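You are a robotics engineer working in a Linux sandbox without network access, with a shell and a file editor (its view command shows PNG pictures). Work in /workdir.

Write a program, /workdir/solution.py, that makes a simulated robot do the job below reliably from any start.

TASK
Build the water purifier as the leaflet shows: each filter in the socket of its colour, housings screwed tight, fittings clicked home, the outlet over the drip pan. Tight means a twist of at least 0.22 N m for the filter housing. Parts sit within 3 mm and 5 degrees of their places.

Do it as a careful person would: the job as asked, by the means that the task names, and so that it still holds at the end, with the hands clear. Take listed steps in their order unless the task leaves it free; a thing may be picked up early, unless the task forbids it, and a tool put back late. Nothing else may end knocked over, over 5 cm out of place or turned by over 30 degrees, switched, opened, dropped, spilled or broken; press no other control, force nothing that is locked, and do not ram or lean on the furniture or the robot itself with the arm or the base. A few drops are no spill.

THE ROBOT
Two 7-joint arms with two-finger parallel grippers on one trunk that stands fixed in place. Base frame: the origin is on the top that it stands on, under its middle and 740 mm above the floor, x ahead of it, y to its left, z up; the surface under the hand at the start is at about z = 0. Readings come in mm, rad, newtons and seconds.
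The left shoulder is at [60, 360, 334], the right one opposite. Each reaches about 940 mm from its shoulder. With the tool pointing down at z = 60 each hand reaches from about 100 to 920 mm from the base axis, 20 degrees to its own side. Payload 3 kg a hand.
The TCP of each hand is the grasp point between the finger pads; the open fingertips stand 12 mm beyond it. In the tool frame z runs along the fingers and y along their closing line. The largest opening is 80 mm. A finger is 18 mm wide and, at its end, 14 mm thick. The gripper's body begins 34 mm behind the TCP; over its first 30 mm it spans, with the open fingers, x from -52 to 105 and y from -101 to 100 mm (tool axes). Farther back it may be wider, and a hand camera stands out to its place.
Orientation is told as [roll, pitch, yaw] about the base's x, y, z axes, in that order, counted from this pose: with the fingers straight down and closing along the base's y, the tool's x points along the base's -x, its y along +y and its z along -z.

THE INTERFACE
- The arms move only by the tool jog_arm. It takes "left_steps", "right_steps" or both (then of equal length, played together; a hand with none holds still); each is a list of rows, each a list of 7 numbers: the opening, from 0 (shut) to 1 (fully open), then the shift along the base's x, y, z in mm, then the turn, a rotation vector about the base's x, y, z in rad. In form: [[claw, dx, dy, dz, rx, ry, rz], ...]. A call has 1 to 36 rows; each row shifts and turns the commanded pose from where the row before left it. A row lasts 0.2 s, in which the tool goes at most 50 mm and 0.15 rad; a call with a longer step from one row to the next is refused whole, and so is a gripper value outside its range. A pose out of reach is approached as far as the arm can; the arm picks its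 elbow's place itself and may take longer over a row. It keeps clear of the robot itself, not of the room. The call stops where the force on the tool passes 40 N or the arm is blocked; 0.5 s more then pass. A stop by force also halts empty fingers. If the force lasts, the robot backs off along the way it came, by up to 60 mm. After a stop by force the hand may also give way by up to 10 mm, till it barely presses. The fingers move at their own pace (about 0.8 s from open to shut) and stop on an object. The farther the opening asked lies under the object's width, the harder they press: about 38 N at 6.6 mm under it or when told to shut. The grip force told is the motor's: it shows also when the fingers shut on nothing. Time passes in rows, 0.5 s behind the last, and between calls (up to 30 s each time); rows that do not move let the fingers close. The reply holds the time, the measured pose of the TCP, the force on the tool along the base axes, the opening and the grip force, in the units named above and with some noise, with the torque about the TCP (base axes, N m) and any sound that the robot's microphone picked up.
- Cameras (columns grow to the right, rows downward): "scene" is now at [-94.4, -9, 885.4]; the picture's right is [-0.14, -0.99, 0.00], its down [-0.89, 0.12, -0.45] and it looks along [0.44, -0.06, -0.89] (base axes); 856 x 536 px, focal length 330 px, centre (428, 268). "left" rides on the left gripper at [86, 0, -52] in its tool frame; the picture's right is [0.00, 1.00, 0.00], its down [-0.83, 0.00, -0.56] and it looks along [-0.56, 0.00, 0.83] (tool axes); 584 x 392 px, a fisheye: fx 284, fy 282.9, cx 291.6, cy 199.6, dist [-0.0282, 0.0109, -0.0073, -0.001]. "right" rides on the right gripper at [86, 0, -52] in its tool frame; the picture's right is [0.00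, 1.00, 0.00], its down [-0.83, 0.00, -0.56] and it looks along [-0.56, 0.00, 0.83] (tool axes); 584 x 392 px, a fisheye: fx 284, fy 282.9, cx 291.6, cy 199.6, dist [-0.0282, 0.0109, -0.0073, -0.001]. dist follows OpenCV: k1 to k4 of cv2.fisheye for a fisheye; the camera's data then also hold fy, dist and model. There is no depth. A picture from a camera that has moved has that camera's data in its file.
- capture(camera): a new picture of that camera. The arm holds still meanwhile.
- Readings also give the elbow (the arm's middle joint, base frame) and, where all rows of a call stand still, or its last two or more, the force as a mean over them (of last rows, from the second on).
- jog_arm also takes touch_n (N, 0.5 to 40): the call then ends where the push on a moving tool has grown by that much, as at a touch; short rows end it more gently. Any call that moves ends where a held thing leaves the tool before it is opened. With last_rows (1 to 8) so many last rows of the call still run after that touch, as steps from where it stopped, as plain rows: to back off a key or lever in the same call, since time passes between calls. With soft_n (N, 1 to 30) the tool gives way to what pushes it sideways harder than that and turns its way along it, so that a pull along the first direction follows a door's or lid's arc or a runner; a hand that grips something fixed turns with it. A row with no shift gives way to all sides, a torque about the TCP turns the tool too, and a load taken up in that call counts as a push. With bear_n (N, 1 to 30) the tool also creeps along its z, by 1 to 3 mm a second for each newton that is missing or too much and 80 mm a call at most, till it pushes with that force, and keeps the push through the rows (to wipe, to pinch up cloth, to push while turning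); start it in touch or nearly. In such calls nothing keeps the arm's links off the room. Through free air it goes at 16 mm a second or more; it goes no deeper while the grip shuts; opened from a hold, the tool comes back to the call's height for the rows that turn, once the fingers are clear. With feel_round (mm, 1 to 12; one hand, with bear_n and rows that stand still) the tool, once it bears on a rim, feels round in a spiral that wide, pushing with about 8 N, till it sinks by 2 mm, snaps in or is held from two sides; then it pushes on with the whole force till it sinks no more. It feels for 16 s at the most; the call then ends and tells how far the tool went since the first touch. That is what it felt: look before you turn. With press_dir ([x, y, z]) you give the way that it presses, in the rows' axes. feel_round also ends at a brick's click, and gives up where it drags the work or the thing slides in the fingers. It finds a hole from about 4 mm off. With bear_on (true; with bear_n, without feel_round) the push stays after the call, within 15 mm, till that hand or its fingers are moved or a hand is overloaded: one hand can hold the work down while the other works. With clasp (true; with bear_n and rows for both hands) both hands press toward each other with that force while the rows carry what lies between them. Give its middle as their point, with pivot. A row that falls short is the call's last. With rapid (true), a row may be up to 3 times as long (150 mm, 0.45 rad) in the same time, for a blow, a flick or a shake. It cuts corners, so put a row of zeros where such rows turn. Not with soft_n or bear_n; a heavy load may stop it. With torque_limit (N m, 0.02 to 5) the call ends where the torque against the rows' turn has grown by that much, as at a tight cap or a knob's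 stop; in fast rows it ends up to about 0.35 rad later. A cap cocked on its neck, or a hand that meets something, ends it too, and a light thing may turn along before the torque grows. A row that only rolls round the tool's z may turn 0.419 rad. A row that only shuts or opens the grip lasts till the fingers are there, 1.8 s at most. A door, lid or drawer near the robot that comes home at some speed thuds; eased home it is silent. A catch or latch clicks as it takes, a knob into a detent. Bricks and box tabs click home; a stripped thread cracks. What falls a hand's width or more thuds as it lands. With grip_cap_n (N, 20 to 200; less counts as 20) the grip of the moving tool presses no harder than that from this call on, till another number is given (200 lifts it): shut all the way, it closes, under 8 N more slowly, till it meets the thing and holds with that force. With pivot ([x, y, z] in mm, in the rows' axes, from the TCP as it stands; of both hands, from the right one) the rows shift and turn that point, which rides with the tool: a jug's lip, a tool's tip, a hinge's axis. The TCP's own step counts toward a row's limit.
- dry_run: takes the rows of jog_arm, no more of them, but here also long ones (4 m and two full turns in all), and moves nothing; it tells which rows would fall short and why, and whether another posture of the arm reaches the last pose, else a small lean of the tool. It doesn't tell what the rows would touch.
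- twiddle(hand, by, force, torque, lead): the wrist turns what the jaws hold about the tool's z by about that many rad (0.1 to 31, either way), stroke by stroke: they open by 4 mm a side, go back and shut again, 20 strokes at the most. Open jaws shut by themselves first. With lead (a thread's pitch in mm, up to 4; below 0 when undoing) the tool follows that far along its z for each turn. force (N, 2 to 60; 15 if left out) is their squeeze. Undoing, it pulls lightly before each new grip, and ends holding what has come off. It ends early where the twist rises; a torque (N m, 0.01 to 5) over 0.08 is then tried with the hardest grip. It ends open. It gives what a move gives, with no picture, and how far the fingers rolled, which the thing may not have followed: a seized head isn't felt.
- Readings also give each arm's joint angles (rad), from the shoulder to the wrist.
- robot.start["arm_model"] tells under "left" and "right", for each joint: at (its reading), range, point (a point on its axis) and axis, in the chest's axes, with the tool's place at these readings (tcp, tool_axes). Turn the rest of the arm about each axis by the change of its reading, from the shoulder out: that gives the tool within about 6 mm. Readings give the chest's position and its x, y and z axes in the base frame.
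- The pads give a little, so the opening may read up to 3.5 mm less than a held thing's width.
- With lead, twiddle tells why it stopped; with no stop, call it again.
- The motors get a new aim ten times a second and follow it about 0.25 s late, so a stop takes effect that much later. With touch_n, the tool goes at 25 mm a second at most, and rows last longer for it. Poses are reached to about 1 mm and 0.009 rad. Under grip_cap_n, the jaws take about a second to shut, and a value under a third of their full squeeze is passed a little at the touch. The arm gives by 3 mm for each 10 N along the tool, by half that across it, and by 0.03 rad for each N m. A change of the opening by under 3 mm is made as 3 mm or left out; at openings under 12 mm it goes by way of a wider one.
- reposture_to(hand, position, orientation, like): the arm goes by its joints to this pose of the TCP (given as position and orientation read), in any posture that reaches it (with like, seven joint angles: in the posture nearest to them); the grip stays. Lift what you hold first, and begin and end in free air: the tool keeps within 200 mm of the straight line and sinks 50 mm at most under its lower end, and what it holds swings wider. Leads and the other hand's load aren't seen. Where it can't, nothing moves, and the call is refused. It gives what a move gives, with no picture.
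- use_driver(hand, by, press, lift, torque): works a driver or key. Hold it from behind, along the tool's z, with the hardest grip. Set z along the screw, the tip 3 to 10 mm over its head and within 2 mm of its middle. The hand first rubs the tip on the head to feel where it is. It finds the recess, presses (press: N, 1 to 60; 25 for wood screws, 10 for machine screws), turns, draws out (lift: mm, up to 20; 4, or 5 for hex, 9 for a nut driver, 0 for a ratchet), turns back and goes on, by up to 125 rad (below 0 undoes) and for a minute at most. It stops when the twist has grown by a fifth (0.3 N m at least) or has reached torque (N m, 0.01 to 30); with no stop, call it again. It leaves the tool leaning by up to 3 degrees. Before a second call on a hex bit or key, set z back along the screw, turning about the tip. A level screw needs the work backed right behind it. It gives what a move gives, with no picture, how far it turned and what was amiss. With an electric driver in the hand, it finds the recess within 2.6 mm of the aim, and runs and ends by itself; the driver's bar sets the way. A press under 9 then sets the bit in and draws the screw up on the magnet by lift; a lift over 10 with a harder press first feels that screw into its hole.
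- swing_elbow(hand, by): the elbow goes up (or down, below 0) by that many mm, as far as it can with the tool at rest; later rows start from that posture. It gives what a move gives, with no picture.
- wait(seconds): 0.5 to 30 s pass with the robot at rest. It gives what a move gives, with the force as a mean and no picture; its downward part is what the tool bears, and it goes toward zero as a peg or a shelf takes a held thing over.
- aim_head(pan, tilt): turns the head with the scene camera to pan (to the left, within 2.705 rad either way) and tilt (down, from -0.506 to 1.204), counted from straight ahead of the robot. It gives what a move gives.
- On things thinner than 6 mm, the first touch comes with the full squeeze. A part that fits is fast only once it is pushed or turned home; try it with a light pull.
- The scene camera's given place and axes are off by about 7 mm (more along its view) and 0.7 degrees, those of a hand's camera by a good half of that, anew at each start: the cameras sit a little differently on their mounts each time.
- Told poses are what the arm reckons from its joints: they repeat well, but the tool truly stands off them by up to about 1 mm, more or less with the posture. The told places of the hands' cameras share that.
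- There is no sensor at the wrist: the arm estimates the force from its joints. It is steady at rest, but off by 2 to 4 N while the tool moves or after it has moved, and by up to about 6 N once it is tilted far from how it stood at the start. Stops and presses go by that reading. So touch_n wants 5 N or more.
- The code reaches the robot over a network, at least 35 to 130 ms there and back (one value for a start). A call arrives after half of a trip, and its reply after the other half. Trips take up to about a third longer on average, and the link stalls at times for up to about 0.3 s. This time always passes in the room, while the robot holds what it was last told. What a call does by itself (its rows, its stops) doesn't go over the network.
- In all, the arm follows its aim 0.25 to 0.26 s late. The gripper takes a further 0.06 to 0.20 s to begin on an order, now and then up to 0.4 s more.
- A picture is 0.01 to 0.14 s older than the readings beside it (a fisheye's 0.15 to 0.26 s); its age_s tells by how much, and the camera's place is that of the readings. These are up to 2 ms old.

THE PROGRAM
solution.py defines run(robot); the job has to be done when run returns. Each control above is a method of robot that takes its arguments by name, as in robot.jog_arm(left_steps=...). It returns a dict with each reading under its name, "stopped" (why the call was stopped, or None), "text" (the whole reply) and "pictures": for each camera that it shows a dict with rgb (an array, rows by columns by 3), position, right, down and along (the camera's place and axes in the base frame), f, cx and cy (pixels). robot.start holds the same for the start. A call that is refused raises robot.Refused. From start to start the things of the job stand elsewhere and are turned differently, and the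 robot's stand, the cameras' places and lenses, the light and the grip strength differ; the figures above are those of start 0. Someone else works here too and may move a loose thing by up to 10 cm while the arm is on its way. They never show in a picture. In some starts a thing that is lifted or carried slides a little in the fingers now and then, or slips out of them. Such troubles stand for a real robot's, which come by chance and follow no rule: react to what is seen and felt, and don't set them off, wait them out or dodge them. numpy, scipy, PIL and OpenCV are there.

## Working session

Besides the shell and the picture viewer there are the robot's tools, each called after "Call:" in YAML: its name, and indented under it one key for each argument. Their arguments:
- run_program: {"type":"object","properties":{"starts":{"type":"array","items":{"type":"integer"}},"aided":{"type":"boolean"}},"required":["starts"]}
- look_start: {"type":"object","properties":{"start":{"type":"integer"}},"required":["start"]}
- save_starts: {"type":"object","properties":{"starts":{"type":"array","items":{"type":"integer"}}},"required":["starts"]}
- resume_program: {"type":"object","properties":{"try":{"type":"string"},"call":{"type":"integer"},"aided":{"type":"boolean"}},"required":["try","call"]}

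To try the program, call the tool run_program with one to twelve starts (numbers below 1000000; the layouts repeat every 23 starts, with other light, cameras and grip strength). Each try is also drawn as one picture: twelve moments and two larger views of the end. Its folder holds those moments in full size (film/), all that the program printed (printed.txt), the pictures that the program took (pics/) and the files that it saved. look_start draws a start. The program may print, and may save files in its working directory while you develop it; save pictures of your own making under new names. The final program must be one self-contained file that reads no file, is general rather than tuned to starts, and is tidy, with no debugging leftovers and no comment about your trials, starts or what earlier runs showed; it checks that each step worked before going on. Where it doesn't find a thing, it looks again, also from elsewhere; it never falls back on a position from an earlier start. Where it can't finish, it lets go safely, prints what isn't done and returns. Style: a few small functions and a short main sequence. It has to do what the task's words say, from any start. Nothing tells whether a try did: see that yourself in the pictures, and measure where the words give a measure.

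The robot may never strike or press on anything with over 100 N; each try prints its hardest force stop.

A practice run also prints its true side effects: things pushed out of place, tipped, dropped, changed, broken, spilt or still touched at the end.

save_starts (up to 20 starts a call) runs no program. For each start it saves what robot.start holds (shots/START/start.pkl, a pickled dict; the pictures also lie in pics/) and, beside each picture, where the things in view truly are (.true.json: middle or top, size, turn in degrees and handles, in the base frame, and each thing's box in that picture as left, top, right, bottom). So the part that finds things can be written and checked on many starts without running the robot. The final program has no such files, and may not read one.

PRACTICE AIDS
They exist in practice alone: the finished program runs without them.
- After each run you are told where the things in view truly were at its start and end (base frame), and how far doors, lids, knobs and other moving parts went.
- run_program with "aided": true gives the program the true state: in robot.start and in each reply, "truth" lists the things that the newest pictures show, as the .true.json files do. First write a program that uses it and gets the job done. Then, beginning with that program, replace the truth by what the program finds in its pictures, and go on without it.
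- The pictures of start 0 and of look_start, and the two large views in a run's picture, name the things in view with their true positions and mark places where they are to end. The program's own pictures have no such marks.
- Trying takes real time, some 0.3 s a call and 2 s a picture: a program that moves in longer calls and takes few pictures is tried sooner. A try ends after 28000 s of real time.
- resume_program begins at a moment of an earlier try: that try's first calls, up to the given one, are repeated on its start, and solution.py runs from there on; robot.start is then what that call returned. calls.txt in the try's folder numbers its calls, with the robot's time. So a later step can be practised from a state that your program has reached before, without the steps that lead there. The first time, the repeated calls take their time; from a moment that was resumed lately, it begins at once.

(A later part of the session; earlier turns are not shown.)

```bash
cd /workdir; sed -n 1,540p solution.py
```

```text
"""Builds the water purifier as its leaflet shows.

The hand cameras survey the table, and the shapes of the kit are fitted to their pictures. Then each part in turn is
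fetched, lined up with its seat, put in by touch and checked by sight. After any trouble the robot sets down what it
holds, looks for whatever has moved or fallen, and takes the step up again. Lengths are in mm, angles in rad."""
import contextlib
import itertools
import re

import cv2
import numpy as np
from numpy.linalg import inv, norm
from scipy.spatial.distance import cdist
from scipy.spatial.transform import Rotation


class Trouble(Exception):
    """A step did not go as planned."""


class NoWay(Trouble):
    """An arm finds no free way to a posture."""


class Blocked(Trouble):
    """No hand can get at a part, or bring it on."""

    def __init__(self, why, part):
        super().__init__(why)
        self.part = part


# ---------------------------------------------------------------- frames

def rot(axis, angle):
    """Rotation matrices about x, y or z (0, 1, 2), for one angle or an array of them."""
    angle = np.asarray(angle, float)
    R = np.zeros(angle.shape + (3, 3))
    j, k = (axis + 1) % 3, (axis + 2) % 3
    R[..., axis, axis] = 1
    R[..., j, j] = R[..., k, k] = np.cos(angle)
    R[..., k, j], R[..., j, k] = np.sin(angle), -np.sin(angle)
    return R


def frame(p=(0, 0, 0), R=np.eye(3)):
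    p, R = np.asarray(p, float), np.asarray(R, float)
    T = np.zeros(np.broadcast_shapes(p.shape[:-1], R.shape[:-2]) + (4, 4))
    T[..., :3, :3], T[..., :3, 3], T[..., 3, 3] = R, p, 1
    return T


def shift(x=0., y=0., z=0.):
    return frame((x, y, z))


def turn(axis, angle):
    return frame(R=rot(axis, angle))


def nudge(v):
    """The frame of a shift and a rotation vector, six numbers."""
    return frame(v[:3], cv2.Rodrigues(np.array(v[3:6], float))[0])


def rotvec(R):
    return Rotation.from_matrix(R[..., :3, :3]).as_rotvec()


def apply(T, points):
    return points @ np.swapaxes(T[..., :3, :3], -1, -2) + T[..., None, :3, 3]


def unit(v):
    return v / (norm(v, axis=-1, keepdims=True) + 1e-12)


# ---------------------------------------------------------------- shapes

class Solid:
    """A box or a turned body: its distance field, and samples of its edges.

    An edge sample is a row of point, tangent, the normals of the two faces, and a flag for a sharp crease."""

    def __init__(self, colour, at, half, bore, edges, profile=None):
        self.colour, self.at, self.half, self.bore, self.profile = colour, at, np.array(half, float), bore, profile
        self.inverse = inv(at)
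        self.edges = np.hstack([apply(at, edges[:, :3])]
                               + [edges[:, k:k + 3] @ at[:3, :3].T for k in (3, 6, 9)] + [edges[:, 12:]])

    def distance(self, points):
        p = apply(self.inverse, points)
        d = np.abs(p) - self.half
        if self.profile is not None:
            r = np.hypot(p[..., 0], p[..., 1])
            outer = r - np.interp(p[..., 2], self.profile[:, 1], self.profile[:, 0])
            d = np.stack([np.maximum(outer, self.bore - r) if self.bore else outer, d[..., 2]], -1)
        return norm(np.maximum(d, 0), axis=-1) + np.minimum(d.max(-1), 0)


def line_samples(a, b, n1, n2, sharp, step):
    count = max(1, round(norm(b - a) / step))
    points = a + np.outer((np.arange(count) + .5) / count, b - a)
    return np.hstack([points, np.tile([*unit(b - a), *n1, *n2, sharp], (count, 1))])


def box(colour, low, high, at=np.eye(4), step=2.):
    half, axes, edges = np.subtract(high, low) / 2, np.eye(3), []
    for i, s, t in itertools.product(range(3), (-1, 1), (-1, 1)):
        n1, n2 = s * axes[i - 1], t * axes[i - 2]
        middle, along = (n1 + n2) * half, axes[i] * half
        edges.append(line_samples(middle - along, middle + along, n1, n2, 1, step))
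    return Solid(colour, at @ frame(np.add(low, high) / 2), half, 0, np.vstack(edges))


def lathe(colour, profile, at=np.eye(4), bore=0., step=2.):
    """A body turned about z from its outline: (radius, z) pairs from bottom to top."""
    profile = np.array(profile, float)
    middle = (profile[0, 1] + profile[-1, 1]) / 2
    profile[:, 1] -= middle
    loop = np.array([(r, 0, z) for r, z in [(bore, profile[0, 1]), *profile, (bore, profile[-1, 1])]])
    normals = np.cross([0, 1, 0], unit(np.roll(loop, -1, 0) - loop))
    facets = max(24, 2 * round(np.pi * profile[:, 0].max() / step))
    half_facet, edges = rot(2, np.pi / facets), []
    for i, (corner, n, before) in enumerate(zip(loop, normals, np.roll(normals, 1, 0))):
        if corner[0] > 0:
            edges.append([[*corner, 0, 1, 0, *before, *n, before @ n < .5]])
            if 0 < i < len(profile) and abs(n[2]) < .9:
                edges.append(line_samples(corner, loop[i + 1], half_facet @ n, n @ half_facet, 0, step))
    edges = np.vstack(edges)
    round_about = [np.hstack([(edges[:, :12].reshape(-1, 4, 3) @ R.T).reshape(-1, 12), edges[:, 12:]])
                   for R in rot(2, np.arange(facets) * 2 * np.pi / facets)]
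    radius = profile[:, 0].max()
    half = (radius, radius, profile[-1, 1])
    return Solid(colour, at @ shift(z=middle), half, bore, np.vstack(round_about), profile)


def rod(colour, a, b, radius):
    along = np.subtract(b, a)
    R = Rotation.align_vectors([along], [[0, 0, 1]])[0].as_matrix()
    return lathe(colour, [(radius, 0), (radius, norm(along))], frame(a, R))


def distance(shape, pose, points):
    """From the points to the nearest solid of a shape (a list of solids) that stands at pose."""
    local = apply(inv(pose), points)
    return np.min([solid.distance(local) for solid in shape], axis=0)


# ---------------------------------------------------------------- the arms' build

LIMITS = np.array([[-2.862, -1.727, -2.862, .105, -2.862, -.575, -3.647],
                   [2.862, 1.727, 2.862, 3.036, 2.862, 3.124, 2.076]])
SHOULDER, UPPER_ARM, FOREARM, HAND = np.array([(60, -360, 334), (82.5, 0, 316), (-82.5, 0, 384), (-88, 0, 207)])
MIRROR = {'right': np.eye(4), 'left': np.diag([1., -1, 1, 1])}
DOWN = np.diag([-1., 1, -1, 1])
EASY = np.array([0, 0, 0, 2., 0, 1.1, 0])
PARKED = np.array([0, -.9, 0, 2.1, 0, 1.3, 0])
LINK_BALLS = [np.array(balls, float) for balls in (
    [(0, 0, -160, 66), (0, 0, -90, 66), (0, 62, 0, 68), (0, -62, 0, 68)],
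    [(0, 0, 70, 68), (0, 0, 150, 64)],
    [(0, 0, 215, 62), (45, 0, 275, 66), (82.5, 52, 316, 62), (82.5, -52, 316, 62)],
    [(-50, 0, 50, 66), (-82.5, 0, 105, 60)],
    [(0, 0, -230, 58), (0, 35, -175, 50), (0, 75, -125, 38), (0, 88, -70, 40), (0, 80, 0, 54), (0, 30, 0, 54)],
    [(0, 0, 0, 52), (-45, 0, 0, 52), (-88, 0, -38, 48), (-88, 0, 20, 48), (-88, 0, 70, 48)])]


def link_frames(side, q):
    """The frames of the six links and of the tool, for one posture or a stack of them."""
    R = list(itertools.accumulate((rot(2 - i % 2, q[..., i]) for i in range(7)), np.matmul))
    elbow = SHOULDER + R[2] @ UPPER_ARM
    wrist = elbow + R[3] @ FOREARM
    origins = [SHOULDER, SHOULDER, SHOULDER, elbow, wrist, wrist, wrist + R[5] @ HAND]
    frames = [MIRROR[side] @ frame(p, axes) for p, axes in zip(origins, R)]
    return frames[:6], frames[6] @ MIRROR[side]


def postures(side, tools, steps=48):
    """All postures for a stack of tool poses, found by stepping the last joint, and the pose that each is for."""
    tools = MIRROR[side] @ tools @ MIRROR[side]
    index = np.repeat(np.arange(len(tools)), steps)
    q7 = np.tile(np.linspace(*LIMITS[:, 6], steps), len(tools))
    R6 = tools[index, :3, :3] @ rot(2, -q7)
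    v = np.einsum('nji,nj->ni', R6, SHOULDER - tools[index, :3, 3]) + HAND
    a, b = norm(UPPER_ARM), norm(FOREARM)
    with np.errstate(invalid='ignore'):
        q4 = np.arccos(((v ** 2).sum(1) - a * a - b * b) / (2 * a * b))
        q4 += np.arctan2(UPPER_ARM[0], UPPER_ARM[2]) - np.arctan2(FOREARM[0], FOREARM[2])
        u = -FOREARM - rot(1, -q4) @ UPPER_ARM
        spread = np.arccos(u[:, 2] / np.hypot(v[:, 0], v[:, 2]))
    found = []
    for bend in (spread, -spread):
        q6 = (np.arctan2(-v[:, 0], v[:, 2]) + bend + 1.8) % (2 * np.pi) - 1.8
        k = np.flatnonzero((q6 > LIMITS[0, 5]) & (q6 < LIMITS[1, 5]))
        w = np.einsum('nij,nj->ni', rot(1, q6[k]), v[k])
        q5 = np.angle(u[k, 0] * (w[:, 0] - 1j * w[:, 1]))
        R = R6[k] @ rot(1, -q6[k]) @ rot(2, -q5) @ rot(1, -q4[k])
        for s in (1, -1):
            q1, q3 = np.arctan2(s * R[:, 1, 2], s * R[:, 0, 2]), np.arctan2(s * R[:, 2, 1], -s * R[:, 2, 0])
            found.append(np.c_[q1, s * np.arccos(R[:, 2, 2].clip(-1, 1)), q3, q4[k], q5, q6[k], q7[k], index[k]])
    found = np.vstack(found)
    found = found[(leeway(found[:, :7]) > .08) & (np.abs(found[:, [0, 2]]).sum(1) < np.pi)]
    return found[:, :7], found[:, 7].astype(int)


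def leeway(q):
    return np.minimum(q - LIMITS[0], LIMITS[1] - q).min(-1)


def strain(q):
    """How awkward postures are: far from the easy one, near a joint's end or nearly stretched out."""
    return ((q - EASY) ** 2 @ [.1, .1, .25, .05, .15, .1, .05] + 30 * np.maximum(0, .35 - leeway(q)) ** 2
            + 20 * np.maximum(0, .9 - q[..., 3]) ** 2)


def hand_balls(opening):
    """Balls (x, y, z, radius) that fill the hand, in the tool frame."""
    grid, y = itertools.product, opening / 2
    layers = (((-7, 7), (2, 12), 10, 2), ((-7, 7), (12,), 1, 2),
              ((0,), (7,), 0, 9), ((0,), (10,), -14, 12), ((0,), (13,), -28, 13))
    fingers = [(x, side * (y + out), z, r) for side in (-1, 1) for xs, outs, z, r in layers
               for x, out in grid(xs, outs)]
    body = [*grid((-10, 10), np.linspace(-91, 91, 13), [-44], [10]), *grid([0], np.linspace(-80, 80, 7), [-62], [23]),
            *grid([0], np.linspace(-76, 76, 5), [-86], [28]), (0, 0, -122, 46), *grid([0], (-62, 62), [-128], [30])]
    plug = [*grid([-48], (-13, 13), (-49, -77), [4]), (-36, 0, -63, 18)]
    camera = [(x, s, z, 4.5) for (x, z), s in grid(((102, -62), (92, -49), (78, -59), (88, -73)), (-10, 10))]
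    return np.array(fingers + body + plug + camera + [(90, 0, -61, 15.5), (64, 0, -74, 12), (42, 0, -80, 12)], float)


def carry(T, balls):
    centres = apply(T, balls[..., :3])
    return np.concatenate([centres, np.broadcast_to(balls[..., 3:], centres.shape[:-1] + (1,))], -1)


def arm_balls(side, q, in_hand):
    """The balls of the links, from the shoulder out, and of the hand with its load."""
    links, tool = link_frames(side, q)
    return [carry(T, balls) for T, balls in zip(links, LINK_BALLS)] + [carry(tool, in_hand)]


def ball_gap(a, b):
    a, b = a[..., None, :], b[..., None, :, :]
    return (norm(a[..., :3] - b[..., :3], axis=-1) - a[..., 3] - b[..., 3]).min((-1, -2))


def follow(side, q, tools):
    """The postures nearest to q that reach the tool poses, and whether they do."""
    goal = MIRROR[side] @ tools @ MIRROR[side]
    for _ in range(8):
        links, tool = link_frames('right', q)
        axes = np.stack([T[..., :3, 2 - i % 2] for i, T in enumerate(links + [tool])], -2)
        levers = np.stack([(tool - T)[..., :3, 3] for T in links + [tool]], -2)
        J = np.concatenate([np.cross(axes, levers) / 300, axes], -1)
        miss = np.concatenate([(goal - tool)[..., :3, 3] / 300, rotvec(goal @ inv(tool))], -1)
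        yielding = J * np.clip(np.minimum(q - LIMITS[0], LIMITS[1] - q) / .4, .02, 1)[..., None] ** 2
        step = yielding @ np.linalg.solve(np.swapaxes(J, -1, -2) @ yielding + 1e-5 * np.eye(6), miss[..., None])
        q = q + step[..., 0] / np.maximum(1, 2 * np.abs(step).max(-2))
    return q, (norm(miss, axis=-1) < 1e-3) & (leeway(q) > .05)


# ---------------------------------------------------------------- the kit

WOOD, WHITE, DARK, BLUE, GREEN, BEIGE, CLEAR, STEEL = range(8)
CHROME = WOOD
TABLE = np.array([850, 1400])
TOP = 40
RIM = 62
SOCKETS = {'sediment': (-135, BEIGE), 'carbon': (-45, DARK), 'membrane': (45, BLUE), 'mineral': (135, GREEN)}
SEATS = [shift(x, 52, TOP) for x, _ in SOCKETS.values()]
JUMPER_SEATS = [shift(x, -8, TOP) for x in (-90, 0, 90)]
GAUGE_SEAT, KNOB_SEAT, OUTLET_SEAT, PAN_SEAT = (shift(x, y, TOP) for x, y in
                                                ((-140, -58), (-60, -58), (45, -58), (125, -61)))
HALF_TURN = turn(2, [0, np.pi])
ALL_ROUND = turn(2, np.arange(24) * np.pi / 12)
QUARTER = np.pi / 2
FIRM = 200


def base_shape():
    pegs = [seat @ shift(x) for seat in JUMPER_SEATS for x in (-20, 20)] + [GAUGE_SEAT, KNOB_SEAT, OUTLET_SEAT]
    tray = [((36.3, -31.1, 0), (39.1, 31.1, 5)), ((14, 28.3, 0), (36.3, 31.1, 5)), ((-36.3, 28.3, 0), (-14, 31.1, 5))]
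    return ([box(WHITE, (-189.4, -99.4, 2), (189.4, 99.4, TOP - 2), step=8),
             box(WHITE, (-188, -98, 9), (188, 98, TOP), step=500)]
            + [lathe(colour, [(23.1, 0), (23.1, RIM - TOP)], seat, 18.5)
               for seat, (_, colour) in zip(SEATS, SOCKETS.values())]
            + [lathe(STEEL, [(4.5, 0), (4.5, 8.5)], peg) for peg in pegs]
            + [box(WHITE, low, high, PAN_SEAT @ T, 4) for low, high in tray for T in HALF_TURN])


def tip_depth(tilt):
    """How far the fingers' lowest corner lies under the TCP of a tilted hand."""
    return 12 * np.cos(tilt) + 9 * abs(np.sin(tilt))


def grasp(spin, tilt, height, back=0.):
    """A tool pose in a part's frame; with a positive tilt the hand leans so that its camera rises."""
    return turn(2, spin) @ shift(back * np.sign(tilt), 0, height) @ turn(1, tilt) @ DOWN


def low_grasps(spin, tips, tilts):
    """Grasps from above whose fingertips stay at the given height."""
    return [grasp(spin, t, tips + tip_depth(t)) for t in np.radians(tilts)]


def side_grasps(spin, height, axis_height, tilts):
    """Grasps of a part that may lie on its side, drawn back so that the fingertips then clear the table."""
    return [grasp(spin, t, height, max(0, 2 + tip_depth(QUARTER - abs(t)) - axis_height)) for t in np.radians(tilts)]


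def lying(height, slope=0.):
    return shift(z=height) @ turn(0, QUARTER + slope)


def lying_grasps(x, z, tilts):
    """Grasps from above of a lying jumper, with the fingers closing along its sockets."""
    return [inv(lying(9.5, .03)) @ T @ G for T in shift(x, -z) @ HALF_TURN for G in low_grasps(0, 2.5, tilts)]


def pinches(axis, *centres):
    """Grasps from every side, deep and shallow, that close along an axis (0, 1, 2) of a part about these points."""
    line = (turn(2, QUARTER), np.eye(4), turn(0, QUARTER))[axis]
    return [frame(centre) @ line @ turn(1, tilt) @ DOWN @ shift(z=-back)
            for centre in centres for tilt in np.radians(range(0, 360, 15)) for back in (1, 7)]


class Kind:
    """A sort of part: its shape, its turns that look alike, its usual and its spare grasps by their width in the jaws,
    its ways to rest, the squeeze in N that it takes, and the blur with which a picture shows its foot in the hand."""

    def __init__(self, name, shape, alike, usual, spare, rests=(), leans=(0,), squeeze=FIRM, blur=2.5):
        self.name, self.shape, self.alike, self.leans = name, shape, alike, turn(0, leans)
        self.rests, self.squeeze, self.blur = np.array([np.eye(4), *rests]), squeeze, blur
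        usual, spare = ([(width, G) for width, grasps in grips.items() for G in grasps if self.fits(width, G)]
                        for grips in (usual, spare))
        self.usual, (self.widths, self.grasps) = len(usual), map(np.array, zip(*usual, *spare))
        self.points = np.vstack([solid.edges[:, :3] for solid in shape])
        self.middle = (self.points.min(0) + self.points.max(0)) / 2
        points = self.points[np.unique(np.round(self.points / 14), axis=0, return_index=True)[1]]
        self.balls = np.c_[points, np.full(len(points), 3.)]

    def fits(self, width, grasp):
        hands = (hand_balls(min(80, width + play)) for play in (PLAY, 9))
        return any((distance(self.shape, inv(grasp), hand[:, :3]) > hand[:, 3] + 1).all() for hand in hands)


def jumper_shape():
    ends = [(lathe(WHITE, [(9.5, 0), (9.5, 11.2)], shift(x), 5, 1.7),
             lathe(WHITE, [(8.5, 11.2), (8.5, 26.3), (5.3, 30)], shift(x), step=1.7)) for x in (-20, 20)]
    return [*ends[0], *ends[1], rod(BLUE, (-11, 0, 20.4), (11, 0, 20.4), 5)]


def outlet_shape():
    bends = [(0, 26), (0, 111.5), (4.2, 121.8), (14.5, 126), (68, 126), (73, 124), (75, 119), (75, 109)]
    return ([lathe(WHITE, [(20.1, 0), (21.1, 1), (21.1, 12), (20.1, 13)]), lathe(WHITE, [(11, 13), (11, 23), (8, 26)])]
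            + [rod(STEEL, (x, 0, z), (u, 0, w), 3.7) for (x, z), (u, w) in zip(bends, bends[1:])])


PLAY = 15
TILTS = (0, -12, 15, -22, 30, -29, 42, 52)
BASE = base_shape()
LEAFLET = [box(WHITE, (-210, 0, 4), (210, 3, 301), turn(0, -.52), 8),
           box(WHITE, (-205, 15, 0), (205, 150, 21), step=40)]
GASKET = Kind(
    'gasket', [lathe(DARK, [(27.5, 0), (28.5, 1), (28.5, 7), (27.5, 8)], bore=24)], ALL_ROUND,
    usual={4.8: [shift(y=y) @ G for y in (-25.3, 25.3)
                 for G in low_grasps(0, 3.5, [0]) + low_grasps(0, 2.2, TILTS[1:])]},
    spare={4.8: pinches(1, (0, -25.3, 4), (0, 25.3, 4)), 8: pinches(2, (-25, 0, 4), (25, 0, 4))}, squeeze=20, blur=1.5)
FILTERS = [Kind(
    name + ' filter', [lathe(WHITE, [(18, 0), (18, 15)]), lathe(colour, [(17, 15), (17, 94.3), (15.3, 96)])], ALL_ROUND,
    usual={34: side_grasps(0, 82, 17, (0, -20, 20, -40, 40, -60, 60, -90, 75, 90))},
    spare={34: pinches(1, (0, 0, 30), (0, 0, 55), (0, 0, 82))}, rests=[lying(18, .01)])
    for name, (_, colour) in SOCKETS.items()]
HOUSING = Kind(
    'housing', [lathe(CLEAR, [(26.6, 0), (26.6, 80)]), lathe(WHITE, [(28.7, 80), (28.7, 98.5), (26.2, 101)])],
    ALL_ROUND,
    usual={57: side_grasps(0, 90, 28, (0, -20, 20, -30, -40, -50, -60, -75, -90, -110, 45, 60, 75, 90, 110, 130)),
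           53: side_grasps(0, 50, 27, (-70, -90, -110, 70, 90, 110)) + side_grasps(0, 18, 27, (-90, -115, 90, 115))},
    spare={57: pinches(1, (0, 0, 90)), 53: pinches(1, (0, 0, 14), (0, 0, 38), (0, 0, 62))},
    rests=[lying(26.6, -.025)], blur=6)
JUMPER = Kind(
    'jumper', jumper_shape(), HALF_TURN,
    usual={57: [grasp(QUARTER, t, 19) for t in np.radians((0, -12, 12, -24))]
           + side_grasps(QUARTER, 21.5, 9.5, (-40, -45, -55, -70, -90, -112, 55, 60, 75, 90, 112, 130)),
           30: lying_grasps(20, 15, (0, -22, 22, 45)) + lying_grasps(-20, 15, (0, -22, 22, 45)),
           10: lying_grasps(0, 20.4, [0])},
    spare={58: pinches(0, (0, 0, 5), (0, 0, 15), (0, 0, 22)), 19: pinches(0, (-20, 0, 3), (20, 0, 3)),
           18: pinches(1, (-20, 0, 15), (20, 0, 15)), 30: pinches(2, (-20, 0, 15), (20, 0, 15))},
    rests=[lying(9.5, .03)], leans=(0, -.22, .22), squeeze=20, blur=2)
KNOB = Kind(
    'knob', [lathe(BLUE, [(16, 0), (16, 9)], bore=5), lathe(BLUE, [(16, 9), (16, 17.5), (13.5, 20)])], ALL_ROUND,
    usual={32: low_grasps(0, 5, TILTS)},
    spare={32: pinches(1, (0, 0, 10)), 20: pinches(2, (-5, 0, 10), (5, 0, 10))}, blur=2)
GAUGE = Kind(
    'gauge', [lathe(CHROME, [(11, 0), (11, 14)], bore=5), lathe(CHROME, [(20, 14), (20, 24.6)]),
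              lathe(WHITE, [(19, 24.6), (18.6, 26)])], ALL_ROUND,
    usual={40: low_grasps(0, 10, TILTS) + [G @ shift(z=-6) for G in low_grasps(0, 12, (-35, 55))]},
    spare={40: pinches(1, (0, 0, 19)), 26: pinches(2, (0, 0, 13))})
PAN = Kind(
    'drip pan', [box(STEEL, (-35.5, -27.5, 0), (35.5, 27.5, 2.8))]
    + [box(STEEL, low, (35.5, 27.5, 18), T) for low in ((-35.5, 24.7, 0), (32.7, -27.5, 0)) for T in HALF_TURN],
    HALF_TURN, usual={71: low_grasps(QUARTER, 7, TILTS), 55: low_grasps(0, 7, TILTS)},
    spare={71: pinches(0, (0, -14, 9), (0, 0, 9), (0, 14, 9)), 55: pinches(1, (-22, 0, 9), (0, 0, 9), (22, 0, 9))},
    blur=2)
GRID = Kind(
    'drip grid', [box(BLUE, (-31, 20, 0), (31, 23, 20), T) for T in HALF_TURN]
    + [box(BLUE, (x - 1.7, -20, 16), (x + 1.7, 20, 20)) for x in np.linspace(-29.3, 29.3, 8)], HALF_TURN,
    usual={62: low_grasps(QUARTER, 14, TILTS[:5]), 46: low_grasps(0, 14, TILTS[:5])},
    spare={62: pinches(0, (0, -14, 15), (0, 14, 15)), 46: pinches(1, (-18, 0, 12), (0, 0, 12), (18, 0, 12))}, blur=1.5)
OUTLET = Kind(
    'outlet', outlet_shape(), HALF_TURN[:1],
    usual={9: [T @ G for T in HALF_TURN for z in (55, 95)
               for G in side_grasps(QUARTER, z, 21.7 - z / 8, (-42, -55, -70, -90, 55, 70, 90))]
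           + [grasp(spin, t, 123) for spin in (0, np.pi) for t in np.radians((0, -20, 20))]},
    spare={9: [T @ G for T in ALL_ROUND[::3] for G in pinches(1, (0, 0, 45), (0, 0, 80))[::2]]
           + [G @ T for T in HALF_TURN for axis in (1, 2) for G in pinches(axis, (40, 0, 126))[::2]]},
    rests=[T @ lying(21.7, .125) @ T for T in HALF_TURN])
KIT = [GASKET] * 4 + FILTERS + [HOUSING] * 4 + [JUMPER] * 3 + [KNOB, GAUGE, PAN, GRID, OUTLET]
PLAINEST_FIRST = FILTERS + [GRID, KNOB, HOUSING, JUMPER, OUTLET, GAUGE, PAN, GASKET]


# ---------------------------------------------------------------- pictures

EYE = frame((86, 0, -52), rot(1, -.5991) @ rot(2, QUARTER))
WOOD_RGB = np.array([90, 61, 39.])


def sample(image, uv, how=cv2.INTER_LINEAR):
    return cv2.remap(image, uv.astype(np.float32), None, how)


def ramp(value, low, high):
    return np.clip((value - low) / (high - low), 0, 1)


def likeness(rgb):
    """How much pixels look like each of the kit's colours, from 0 to 1."""
    r, light, b = np.moveaxis(np.log(np.maximum(rgb, 0) + 6), -1, 0)
    red, blue = r - light - .04, b - light + .07
    plain = ramp(np.hypot(red, blue), .24, .08)
    pale = plain * ramp(light, 3.95, 4.3)
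    beige = ramp(-blue - red, .02, .07) * ramp(np.abs(red - .03), .16, .08) * ramp(light, 4, 4.4)
    return np.stack([ramp(red, .06, .17) * ramp(light, 3.3, 3.7), pale * (.6 + .4 * ramp(light, 4.6, 4.85)),
                     np.maximum(plain * ramp(light, 4.3, 4), ramp(light, 4, 3.5) * ramp(red, -.2, -.1)),
                     ramp(blue - red, .1, .5), ramp(-red - blue, .2, .6) * ramp(red, 0, -.15), beige,
                     np.maximum(pale * (1 - .4 * ramp(light, 4.65, 4.9)),
                                .5 * ramp(np.hypot(red, blue), .42, .3) * ramp(light, 3.7, 4)),
                     ramp(np.hypot(red, blue), .3, .12)], -1)


class Camera:
    """What is learnt about a camera: how it sits on its mount and how it renders colour."""

    def __init__(self):
        self.mount, self.woods = np.eye(4), []

    def move(self, T):
        self.mount = self.mount @ T

    def gain(self, rgb):
        r, g, b = np.moveaxis(rgb, -1, 0)
        wood = rgb[(r > 1.25 * g) & (g > 1.15 * b) & (r > 35)]
        if len(self.woods) < 5 and len(wood) > 8000:
            self.woods.append(np.median(wood, 0))
        return WOOD_RGB / np.mean(self.woods or [WOOD_RGB], 0)


class View:
    """A picture with its lens, its place and the pixels that the robot itself hides."""

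    def __init__(self, picture, camera, robot_balls):
        self.lens, self.camera = picture, camera
        rgb = picture['rgb'].astype(np.float32)
        self.rgb = (rgb * camera.gain(rgb)).astype(np.float32)
        axes = np.array([picture[k] for k in ('right', 'down', 'along')]).T
        self.told = frame(picture['position'], Rotation.from_matrix(axes).as_matrix())
        self.open = np.zeros(rgb.shape[:2], np.uint8)
        self.open[3:-3, 3:-3] = 1
        if 'dist' in picture:
            self.open &= cv2.circle(0 * self.open, (round(picture['cx']), round(picture['cy'])), 280, 1, -1)
        rim = np.c_[np.cos(np.arange(16) * np.pi / 8), np.sin(np.arange(16) * np.pi / 8)]
        for ball in carry(inv(self.pose), robot_balls):
            centre, radius = ball[:3], 1.15 * ball[3] + 2
            if norm(centre) > max(45, radius) and centre[2] > -radius:
                across = np.linalg.svd(centre[None])[2][1:]
                outline = self.pixels(centre * np.sqrt(1 - (radius / norm(centre)) ** 2) + radius * rim @ across)
                cv2.fillPoly(self.open, [outline.clip(-5000, 5000).astype(np.int32)], 0)

    @property
    def pose(self):
        return self.told @ self.camera.mount

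    def move(self, T):
        self.told = self.told @ T

    def pixels(self, p):
        """Where points in the camera's frame show."""
        lens = self.lens
        r = np.hypot(p[..., 0], p[..., 1]) + 1e-9
        t = np.arctan2(r, p[..., 2])
        if 'dist' in lens:
            bent = t * np.polyval([*lens['dist'][::-1], 1], np.minimum(t * t, 2))
        else:
            bent = np.tan(t.clip(0, 1.5))
        return p[..., :2] * (bent / r)[..., None] * (lens['f'], lens.get('fy', lens['f'])) + (lens['cx'], lens['cy'])

    def project(self, points):
        return self.pixels(apply(inv(self.pose), points))

    def colours(self):
        """How much each pixel looks like each colour; a thin line that blurs into the wood still counts as dark."""
        rgb = cv2.GaussianBlur(self.rgb, (0, 0), .65)
        colours, green = likeness(rgb), rgb[..., 1] + 6
        line = colours[..., WOOD] * ramp(green / cv2.morphologyEx(green, cv2.MORPH_CLOSE, np.ones((7, 7))), .85, .65)
        colours[..., WOOD] -= line
        colours[..., DARK] = np.maximum(colours[..., DARK], line)
        return colours

    def cover(self, things, rim=5):
        """The pixels that the things take up, and a rim round them."""
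        mask = np.zeros_like(self.open)
        for thing in things:
            for solid in thing.shape:
                outline = self.project(apply(thing.pose, solid.edges[:, :3])).astype(np.int32)
                cv2.fillConvexPoly(mask, cv2.convexHull(outline), 1)
        return cv2.dilate(mask, np.ones((rim, rim), np.uint8))


def viewpoints(target, distance, slants):
    """Tool poses from which a hand's camera has the target in the clear part of its picture."""
    eye = shift(z=distance) @ turn(1, -.15) @ frame(R=[[0, 1, 0], [1, 0, 0], [0, 0, -1]])
    return (frame(target) @ ALL_ROUND[:, None] @ turn(1, slants) @ eye @ inv(EYE)).reshape(-1, 4, 4)


# ---------------------------------------------------------------- planning

HOVER = 90
SWEEP = np.array([650, 650, 450, 550, 280, 280, 130])


class Thing:
```

```bash
cd /workdir; sed -n 845,1215p solution.py
```

```text
# ---------------------------------------------------------------- fitting shapes to pictures

FLAT = (20, 20, .15, .001, .001, .3)


class Sight:
    """The edges of a thing that a picture should show, with nothing before them."""

    def __init__(self, view, thing, others=()):
        self.view, self.thing = view, thing
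        edges = np.vstack([np.c_[solid.edges, np.full(len(solid.edges), solid.colour)] for solid in thing.shape])
        T = inv(view.pose) @ thing.pose
        ray = unit(inv(T)[:3, 3] - edges[:, :3])
        first, second = ((edges[:, k:k + 3] * ray).sum(1) > 0 for k in (6, 9))
        keep = np.flatnonzero((first != second) | (first & second & (edges[:, 12] > 0)))
        whole = len(keep)
        keep = keep[sample(view.open, view.pixels(apply(T, edges[None, keep, :3])), cv2.INTER_NEAREST)[0] > 0]
        framed = len(keep) / whole
        keep = keep[::len(keep) // 900 + 1]
        path = edges[keep, None, :3] + ray[keep, None] * np.geomspace(.8, 110, 28)[:, None]
        clear = distance(thing.shape, np.eye(4), path).min(1, initial=1) > -.25
        bare = clear.sum()
        if len(others) and len(keep):
            path = apply(thing.pose, edges[keep, None, :3] + ray[keep, None] * np.geomspace(3, 330, 30)[:, None])
            before = norm(path - view.pose[:3, 3], axis=-1)
            room = Clutter(others, reach=0).room(np.concatenate([path, 0 * path[..., :1]], -1))
            clear &= ((room > 0) | (before > np.minimum.accumulate(before, 1))).all(1)
        self.edges, self.outline = edges[keep[clear]], (first != second)[keep[clear]]
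        self.inside, self.clear = view.cover([thing], 1), framed * clear.sum() / max(bare, 1)
        self.support = self.seen = self.agreement = 0.

    def measure(self, width):
        """For each edge sample: how far off, in pixels, the picture has it, how surely, and how a shift moves it."""
        T, pixels = inv(self.view.pose) @ self.thing.pose, self.view.pixels
        p = apply(T, self.edges[:, :3])
        uv = pixels(p)
        slope = np.stack([pixels(p + .1 * axis) - uv for axis in np.eye(3)], -1) * 10
        along, outward = (np.einsum('nij,nj->ni', slope, v @ T[:3, :3].T)
                          for v in (self.edges[:, 3:6], self.edges[:, 6:9] + self.edges[:, 9:12]))
        across = unit(along)[:, ::-1] * (1, -1)
        across *= np.where((across * outward).sum(1) < 0, -1, 1)[:, None]
        steps = np.arange(-2 * np.ceil(2.5 * width) - 7, 2 * np.ceil(2.5 * width) + 8) / 2
        lines = uv[:, None] + steps[:, None] * across[:, None]
        rgb = sum(sample(self.view.rgb, lines + k * unit(along)[:, None], cv2.INTER_CUBIC) for k in (-1, 0, 1)) / 3
        chrome = self.edges[:, 13] == CHROME
        own = likeness(rgb)[np.arange(len(p)), :, np.where(chrome, STEEL, self.edges[:, 13]).astype(int)]
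        inner, outer, steps = own[:, :-8], own[:, 8:], steps[4:-4]
        contrast = norm(rgb[:, 5:-3] - rgb[:, 3:-5], axis=-1)
        gate = np.where(self.outline[:, None], .05 + .3 * inner + ramp(inner - outer, 0, .5),
                        .05 + .3 * np.maximum(inner, outer))
        peaks = np.zeros_like(contrast)
        peaks[:, 1:-1] = (contrast[:, 1:-1] >= contrast[:, :-2]) & (contrast[:, 1:-1] > contrast[:, 2:])
        strength = peaks * gate * contrast / (contrast + 12)
        i, k = np.arange(len(p)), (strength * np.exp(-.5 * (steps / width) ** 2)).argmax(1).clip(1, len(steps) - 2)
        a, b, c = (contrast[i, k + j] for j in (-1, 0, 1))
        offsets = steps[k] + np.clip(.25 * (c - a) / np.maximum(2 * b - a - c, 1e-3), -.25, .25)
        length = np.minimum(1, norm(along, axis=1)) * (1 - .7 * chrome)
        middle = len(steps) // 2
        rim = length * self.outline * (sample(self.inside, (uv + 3 * across)[None], cv2.INTER_NEAREST)[0] == 0)
        self.seen = rim.sum()
        sharp = (np.abs(offsets) < 1) * ramp(b, 4, 12) * inner[:, middle]
        self.support = rim @ np.maximum(ramp((inner - outer)[:, middle], 0, .5), .7 * sharp) / (self.seen + 1e-9)
        self.agreement = (length * (np.abs(offsets) < 1) * ramp(b, 2, 8)).sum() / length.sum()
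        return offsets, strength[i, k] * length, p, np.einsum('ni,nij->nj', across, slope)


def fit(sights, unknowns, widths):
    """Moves the unknowns till the edges lie on those in the pictures, searching ever more narrowly.

    An unknown is a thing, a camera or a view, with its six spreads and the frame they count in (for a thing)."""
    sights = [sight for sight in sights if len(sight.edges) > 8]
    prior = np.concatenate([spreads for _, spreads, _ in unknowns]) ** -2.
    total = np.zeros(len(prior))
    for width in widths if sights else ():
        rows = []
        for sight in sights:
            offsets, weights, p, pull = sight.measure(width)
            J = np.zeros((len(p), len(unknowns), 6))
            for k, (unknown, _, F) in enumerate(unknowns):
                if unknown is sight.thing:
                    T = inv(F) @ sight.view.pose
                    J[:, k] = np.c_[pull @ T[:3, :3].T, np.cross(apply(T, p), pull @ T[:3, :3].T)]
                elif unknown in (sight.view, sight.view.camera):
                    J[:, k] = -np.c_[pull, np.cross(p, pull)]
            rows.append(np.c_[offsets, weights, J.reshape(len(p), -1)])
        rows, step = np.vstack(rows), np.zeros(len(prior))
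        offsets, J = rows[:, 0], rows[:, 2:]
        for scale in (2, 1.2, .8, .6, .5, .5):
            weighted = J.T * rows[:, 1] / (1 + ((offsets - J @ step) / (scale * width)) ** 2) ** 2 / width ** 2
            step = np.linalg.solve(weighted @ J + np.diag(prior), weighted @ offsets - prior * total)
        total += step
        for (unknown, _, F), move in zip(unknowns, step.reshape(-1, 6)):
            if F is None:
                unknown.move(nudge(move))
            else:
                unknown.pose = F @ nudge(move) @ inv(F) @ unknown.pose


def settle(thing, views, others, spreads=FLAT, widths=(5, 4, 3, 2, 1.5, 1, 1), about=None):
    """Fits a thing's pose to the pictures; tells what share of its outline they bear out."""
    others, before = [other for other in others if other is not thing], thing.pose
    for stage in (widths[:-3], widths[-3:]):
        sights = [Sight(view, thing, others) for view in views]
        fit(sights, [(thing, spreads, frame(thing.middle) if about is None else about)], stage)
    if thing.kind and thing.kind.alike is ALL_ROUND:
        thing.pose = thing.pose @ turn(2, -rotvec(inv(before) @ thing.pose)[2])
    thing.seen = sum(sight.seen for sight in sights)
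    return sum(sight.seen * (.75 * sight.support + .25 * sight.agreement) for sight in sights) / (thing.seen + 5)


# ---------------------------------------------------------------- finding things

class Chart:
    """What colours the pictures agree on, in layers over a part of the table."""

    def __init__(self, views, known, low, high, heights=(4, 11, 18, 25.5, 44, 68, 94), cell=4.):
        self.heights, self.cell = np.array(heights, float), cell
        grid = np.meshgrid(self.heights, *(np.arange(a - 25 * cell, b + 25 * cell, cell) for a, b in zip(low, high)),
                           indexing='ij')
        self.points = np.stack(grid[1:] + grid[:1], -1).astype(np.float32)
        points = self.points.reshape(-1, self.points.shape[2], 3)
        votes, total = np.zeros(points.shape[:2] + (8,), np.float32), np.zeros(points.shape[:2], np.float32)
        free = np.zeros_like(total)
        for view in views:
            p = apply(inv(view.pose).astype(np.float32), points)
            uv, colours = view.pixels(p), view.colours()
            usable = sample(view.open & ~view.cover(known), uv, cv2.INTER_NEAREST)
            seen = np.dstack([sample(np.ascontiguousarray(half), uv) for half in (colours[..., :4], colours[..., 4:])])
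            weight = usable * (400 / norm(p, axis=-1).clip(300)) ** 4
            votes += seen * weight[..., None]
            total += weight
            free = np.maximum(free, usable * seen[..., WOOD])
        votes /= total[..., None] + .02
        votes[..., WOOD] = np.where(total < .02, .5, (votes[..., WOOD] + free) / 2)
        self.votes = votes.reshape(self.points.shape[:3] + (8,))
        inner = ((self.points[0, ..., :2] > low) & (self.points[0, ..., :2] < high)).all(-1)
        bare = np.minimum(self.votes[0, ..., WOOD], 1.1 - self.votes[-1, ..., WHITE])
        self.cells = np.flatnonzero(inner & (cv2.erode(bare, np.ones((round(60 / cell),) * 2)) < .6))

    def probes(self, shape, pose, reach):
        """Points within a shape and round it, with the colours that they should have and their weights."""
        span = np.arange(-reach, reach, self.cell / 2)
        points = np.stack(np.meshgrid(span, span, np.r_[1.5, self.heights], indexing='ij'), -1)
        gaps = np.array([solid.distance(apply(inv(pose), points)) for solid in shape])
        gap, colour = gaps.min(0), np.array([solid.colour for solid in shape])[gaps.argmin(0)]
        around = (gap.min(2, keepdims=True) > self.cell) & (gap < 2.5 * self.cell) & (points[..., 2] > 2)
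        groups = [(gap < .5) & (colour == c) & (points[..., 2] > 2) for c in np.unique(colour) if c != CHROME]
        groups = [(points[g], colour[g]) for g in groups if g.any()] + [(points[around], colour[around] * WOOD)]
        picks = [np.random.default_rng(0).permutation(len(c))[:70] for _, c in groups]
        shares = np.array([len(c) for _, c in groups[:-1]]) ** .3
        weights = np.concatenate([np.full(len(k), w / len(k)) for k, w in zip(picks, [*shares / shares.sum(), 1])])
        return *(np.concatenate([group[i][k] for group, k in zip(groups, picks)]) for i in (0, 1)), weights

    def matches(self, shape, pose, reach, yaws, count):
        """The poses on the table that fit a shape best, with their scores; pose has it resting about the origin."""
        points, colours, weights = self.probes(shape, pose, reach)
        _, rows, columns, _ = self.votes.shape
        layers = np.abs(points[:, 2:] - self.heights).argmin(1) * rows * columns
        scores = []
        for yaw in yaws:
            steps = np.round(points @ rot(2, yaw)[:2].T / self.cell).astype(int) @ (columns, 1)
            offsets = (layers + steps) * 8 + colours
            scores.append(sum(w * self.votes.take(8 * self.cells + k, mode='clip')
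                              for w, k in zip(weights, offsets)) - 1)
        scores, places, found = np.array(scores), self.points[0].reshape(-1, 3)[self.cells] * (1, 1, 0), []
        while len(found) < count and scores.size and scores.max() > .1:
            i, k = np.unravel_index(scores.argmax(), scores.shape)
            found.append((scores[i, k], frame(places[k], rot(2, yaws[i])) @ pose))
            scores[np.ix_(np.cos(yaws - yaws[i]) > .5, norm(places - places[k], axis=1) < 25)] = 0
        return found


def upright(pose):
    return pose[2, 2] > .9


def centred(kind, rest):
    return shift(*-apply(rest, kind.middle[None])[0, :2]) @ rest


def candidates(chart, kind, rest, count):
    pose, turns = centred(kind, rest), len(kind.alike) if upright(rest) else 1
    reach = norm(apply(pose, kind.balls[:, :3])[:, :2], axis=1).max()
    return chart.matches(kind.shape, pose, reach + 12,
                         np.arange(0, 2 * np.pi / turns, 7 / reach if turns < 3 else 7), count)


def overlaps(thing, others):
    balls = carry(thing.pose, thing.kind.balls) * (1, 1, 1, 0)
    return any(distance(other.shape, other.pose, balls[:, :3]).min() < -2
               or other.kind and norm(other.middle - thing.middle) < 24
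               for other in others if norm(other.middle - thing.middle) < 350)


def nearest_views(views, point, count):
    """The views that show a point best: from close by, well within the picture and not behind the robot."""
    def flaw(view):
        spots = point + 25 * np.r_[np.eye(3)[:2], -np.eye(3)[:2], np.zeros((1, 3))]
        shown = sample(view.open, view.project(spots)[None], cv2.INTER_NEAREST).mean()
        return norm(view.pose[:3, 3] - point) / (shown + .01)
    return sorted(views, key=flaw)[:count]


def recognise(views, known, lost, low, high):
    """Gives the lost parts the poses at which the pictures show such parts, where they do."""
    chart, known = Chart(views, known, low, high), list(known)
    for kind in PLAINEST_FIRST:
        wanted, offers = [part for part in lost if part.kind is kind], []
        for rest in kind.rests if wanted else ():
            matches = [(score, Thing(kind.shape, pose, 0, kind)) for score, pose in candidates(chart, kind, rest, 16)]
            for score, guess in [match for match in matches if not overlaps(match[1], known)][:2 * len(wanted) + 2]:
                if sum(merit > score + .9 for merit, _, _ in offers) < len(wanted):
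                    support = settle(guess, nearest_views(views, guess.middle, 3), known, widths=(3, 2, 2, 1.5, 1, 1))
                    offers.append((score + support, support, guess))
        for _, support, guess in sorted(offers, key=lambda offer: -offer[0]):
            if wanted and support > .5 and not overlaps(guess, known):
                known.append(wanted.pop())
                known[-1].pose = guess.pose


# ---------------------------------------------------------------- finding parts that lie anyhow

PLATE = [box(WHITE, (-185, -95, TOP - 1), (185, 95, TOP), step=8)]
FREELY = (6, 6, 6, .15, .15, .15)


def novelty(cell, view):
    """How much more each pixel looks like each colour than like the bare table or base; and where that is told."""
    colours = view.colours()
    light = np.log(cv2.blur(cv2.morphologyEx(view.rgb[..., 1], cv2.MORPH_CLOSE, np.ones((3, 3))), (3, 3)) + 6)
    top = Thing([box(WOOD, (*10 - TABLE / 2, -1), (*TABLE / 2 - 10, 0), step=40)], frame(cell.middle), 0)
    free = view.open & ~view.cover([*cell.things(cell.base), Thing(BASE[2:], cell.base.pose, 0)])
    plate = free & view.cover([Thing(PLATE, cell.base.pose, 0)], 1) > 0
    table = free & view.cover([top], 1) & ~view.cover([cell.base]) > 0
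    bare = colours[..., WOOD].copy()
    if plate.sum() > 300:
        y, x = np.array(np.nonzero(plate)) / 300
        terms, weights = np.c_[x ** 0, x, y, x * x, x * y, y * y], np.ones(len(x))
        for _ in range(8):
            rest = light[plate] - terms @ np.linalg.lstsq(terms * weights[:, None],
                                                          light[plate] * weights, rcond=None)[0]
            weights = 1 / (1 + (rest / .05) ** 2)
        bare[plate] = ramp(np.abs(rest), .16, .04) * ramp(colours[plate][:, WHITE], 0, .6)
    colours[..., CHROME] = 1
    gain = colours - bare[..., None]
    return np.where(gain > 0, gain, 1.5 * gain).astype(np.float32), (plate | table).astype(np.float32)


class Space:
    """A grid of points, each with the colours seen there that are unaccounted for, and its gap to known things."""

    def __init__(self, cell, views, low, high, step):
        self.low, self.step = np.array([*low, -step]), step
        spans = [np.arange(a, b, step) for a, b in zip(self.low, (*high, 190))]
        grid = np.stack(np.meshgrid(*spans, indexing='ij'), -1)
        votes, total = np.zeros(grid.shape[:3] + (8,), np.float32), np.full(grid.shape[:3], .6, np.float32)
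        for view in views:
            gain, told = novelty(cell, view)
            halves = gain[..., :4].copy(), gain[..., 4:].copy()
            for k, points in enumerate(grid):
                p = apply(inv(view.pose), points)
                uv = view.pixels(p)
                weight = sample(told, uv) * (350 / norm(p, axis=-1).clip(350)) ** 3
                votes[k] += np.dstack([sample(half, uv) for half in halves]) * weight[..., None]
                total[k] += weight
        votes /= total[..., None]
        bearers = cell.things(cell.leaflet, *cell.fixtures) + cell.bounds[:1]
        clutter = Clutter([Thing(thing.shape, thing.pose, 3) for thing in bearers])
        self.gap = 3 * np.concatenate([clutter.room(np.dstack([points, 0 * points[..., 0]])).ravel()
                                       for points in grid])
        self.size, self.points, self.votes = grid.shape[:3], grid.reshape(-1, 3), votes.reshape(-1, 8)
        self.votes[self.gap < -2] = -1.5

    def index(self, points):
        return np.ravel_multi_index(np.moveaxis(np.round((points - self.low) / self.step).astype(int), -1, 0),
                                    self.size, 'clip')

    def scorer(self, kind):
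        """A measure of how well poses of a part, about its middle, fill what is unaccounted for and rest on something;
        and the points within the part that it goes by, with their colours."""
        cloud = np.random.default_rng(0).uniform(kind.points.min(0) - 10, kind.points.max(0) + 10, (30000, 3))
        gaps = np.array([solid.distance(cloud) for solid in kind.shape])
        gap, colours = gaps.min(0), np.array([solid.colour for solid in kind.shape])[gaps.argmin(0)]
        own = np.unique(colours)
        within = np.concatenate([np.flatnonzero((gap < 0) & (gap > -3) & (colours == c))[:80 // len(own)] for c in own])
        probes, n = np.r_[within, np.flatnonzero((gap > 5) & (gap < 9))[:50]], len(within)
        cloud, colours = cloud[probes] - kind.middle, colours[probes]

        def score(poses):
            k = self.index(apply(poses, cloud))
            votes = self.votes[k, colours]
            floating = (self.gap[k[:, :n]].min(1) - 4).clip(0)
            return votes[:, :n].mean(1) - .5 * votes[:, n:].clip(0).mean(1) - .03 * floating
        return score, cloud[:n], colours[:n]

    def matches(self, kind, count, likely):
        """The best poses for a part at different places and attitudes, with their scores, climbed to from many guesses;
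        and those of some likely poses that fit, with a bonus."""
        random, (score, cloud, colours) = np.random.default_rng(), self.scorer(kind)
        anchors, poses = random.integers(len(cloud), size=30000), frame(R=Rotation.random(30000).as_matrix())
        for colour in np.unique(colours):
            chance, k = self.votes[:, colour].clip(1e-3).astype(float) ** 3, colours[anchors] == colour
            poses[k, :3, 3] = random.choice(self.points, k.sum(), p=chance / chance.sum())
        poses[:, :3, 3] -= np.einsum('nij,nj->ni', poses[:, :3, :3], cloud[anchors])
        scores, ups = np.concatenate([*map(score, np.split(poses, 15))]), attitudes(kind)

        def ranks():
            niche = np.c_[poses[:, :2, 3] // 90,
                          (poses[:, 2, :3] @ ups.reshape(-1, 3).T).argmax(1) % ups.shape[1]] @ (9000, 90, 1)
            order = np.lexsort((-scores, niche))
            return (np.arange(len(order)) - np.searchsorted(niche[order], niche[order]))[np.argsort(order)]

        for kept, spread in zip(np.geomspace(2500, 600, 90).astype(int), np.geomspace(7, 1.2, 90)):
            best = np.argsort(.008 * ranks() - scores)[:kept]
            poses, scores = poses[best], scores[best]
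            moves = random.normal(0, spread, (kept, 6)) * (random.random((kept, 6)) < .6)
            tried = poses @ frame(moves[:, :3],
                                  Rotation.from_rotvec(moves[:, 3:] / norm(cloud, axis=1).mean()).as_matrix())
            better = (new := score(tried)) > scores
            poses[better], scores[better] = tried[better], new[better]
        best = np.argsort(ranks() - scores)[:count]
        found = [(scores[k], poses[k] @ frame(-kind.middle)) for k in best if scores[k] > max(0, scores.max() - .35)]
        return found + [(new + .2, pose) for pose in likely if (new := score(pose[None] @ frame(kind.middle))[0]) > .25]


def attitudes(kind):
    """Directions in a part that may point up, some 45 degrees apart, for each of its turns that look alike."""
    ups = np.zeros((len(kind.alike), 0, 3))
    for up in unit(np.array([v for v in itertools.product((0, -1, 1), repeat=3) if any(v)])):
        if (ups @ up < .95).all():
            ups = np.concatenate([ups, (kind.alike[:, :3, :3] @ up)[:, None]], 1)
    return ups


def as_rested(kind, pose):
    """The pose of rest on the table that is nearest to a pose, and whether the two are all but the same."""
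    rests = (kind.rests[:, None] @ kind.alike).reshape(-1, 4, 4)
    rest = rests[np.argmax(rests[:, 2, :3] @ pose[2, :3])]
    R = pose @ inv(rest)
    rest = turn(2, np.arctan2(R[1, 0] - R[0, 1], R[0, 0] + R[1, 1])) @ rest
    way = apply(pose - rest, kind.middle[None])[0]
    return shift(*way[:2]) @ rest, R[2, 2] > .975 and abs(way[2]) < 5


def astray(part):
    return not as_rested(part.kind, part.pose)[1]


def guesses(cell, views, low, high, step, count):
    """Where and how the pictures show the lost parts: pairs of a merit and a thing, the best first."""
    space, found = Space(cell, views, low, high, step), []
    for kind in {part.kind for part in cell.lost()}:
        fallen = [shift(z=floor - apply(part.last, kind.points)[:, 2].min()) @ part.last
                  for part in cell.lost() if part.kind is kind and part.last is not None for floor in (0, TOP)]
        for score, pose in space.matches(kind, count, fallen):
            guess = Thing(kind.shape, pose, 0, kind)
            shown = nearest_views(views, guess.middle, 4)
            support = settle(guess, shown, cell.things(), FREELY, (6, 4, 3, 2, 1.5, 1, 1))
            if kind is GASKET and guess.pose[2, 2] < 0:
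                guess.pose = guess.pose @ shift(z=8) @ turn(0, np.pi)
            if not astray(guess):
                guess.pose = as_rested(kind, guess.pose)[0]
                support = settle(guess, shown, cell.things(), widths=(3, 2, 1.5, 1, 1)) + .05
            found.append((.5 * score + support, guess))
    return sorted(found, key=lambda pair: -pair[0])


# ---------------------------------------------------------------- looking round
```

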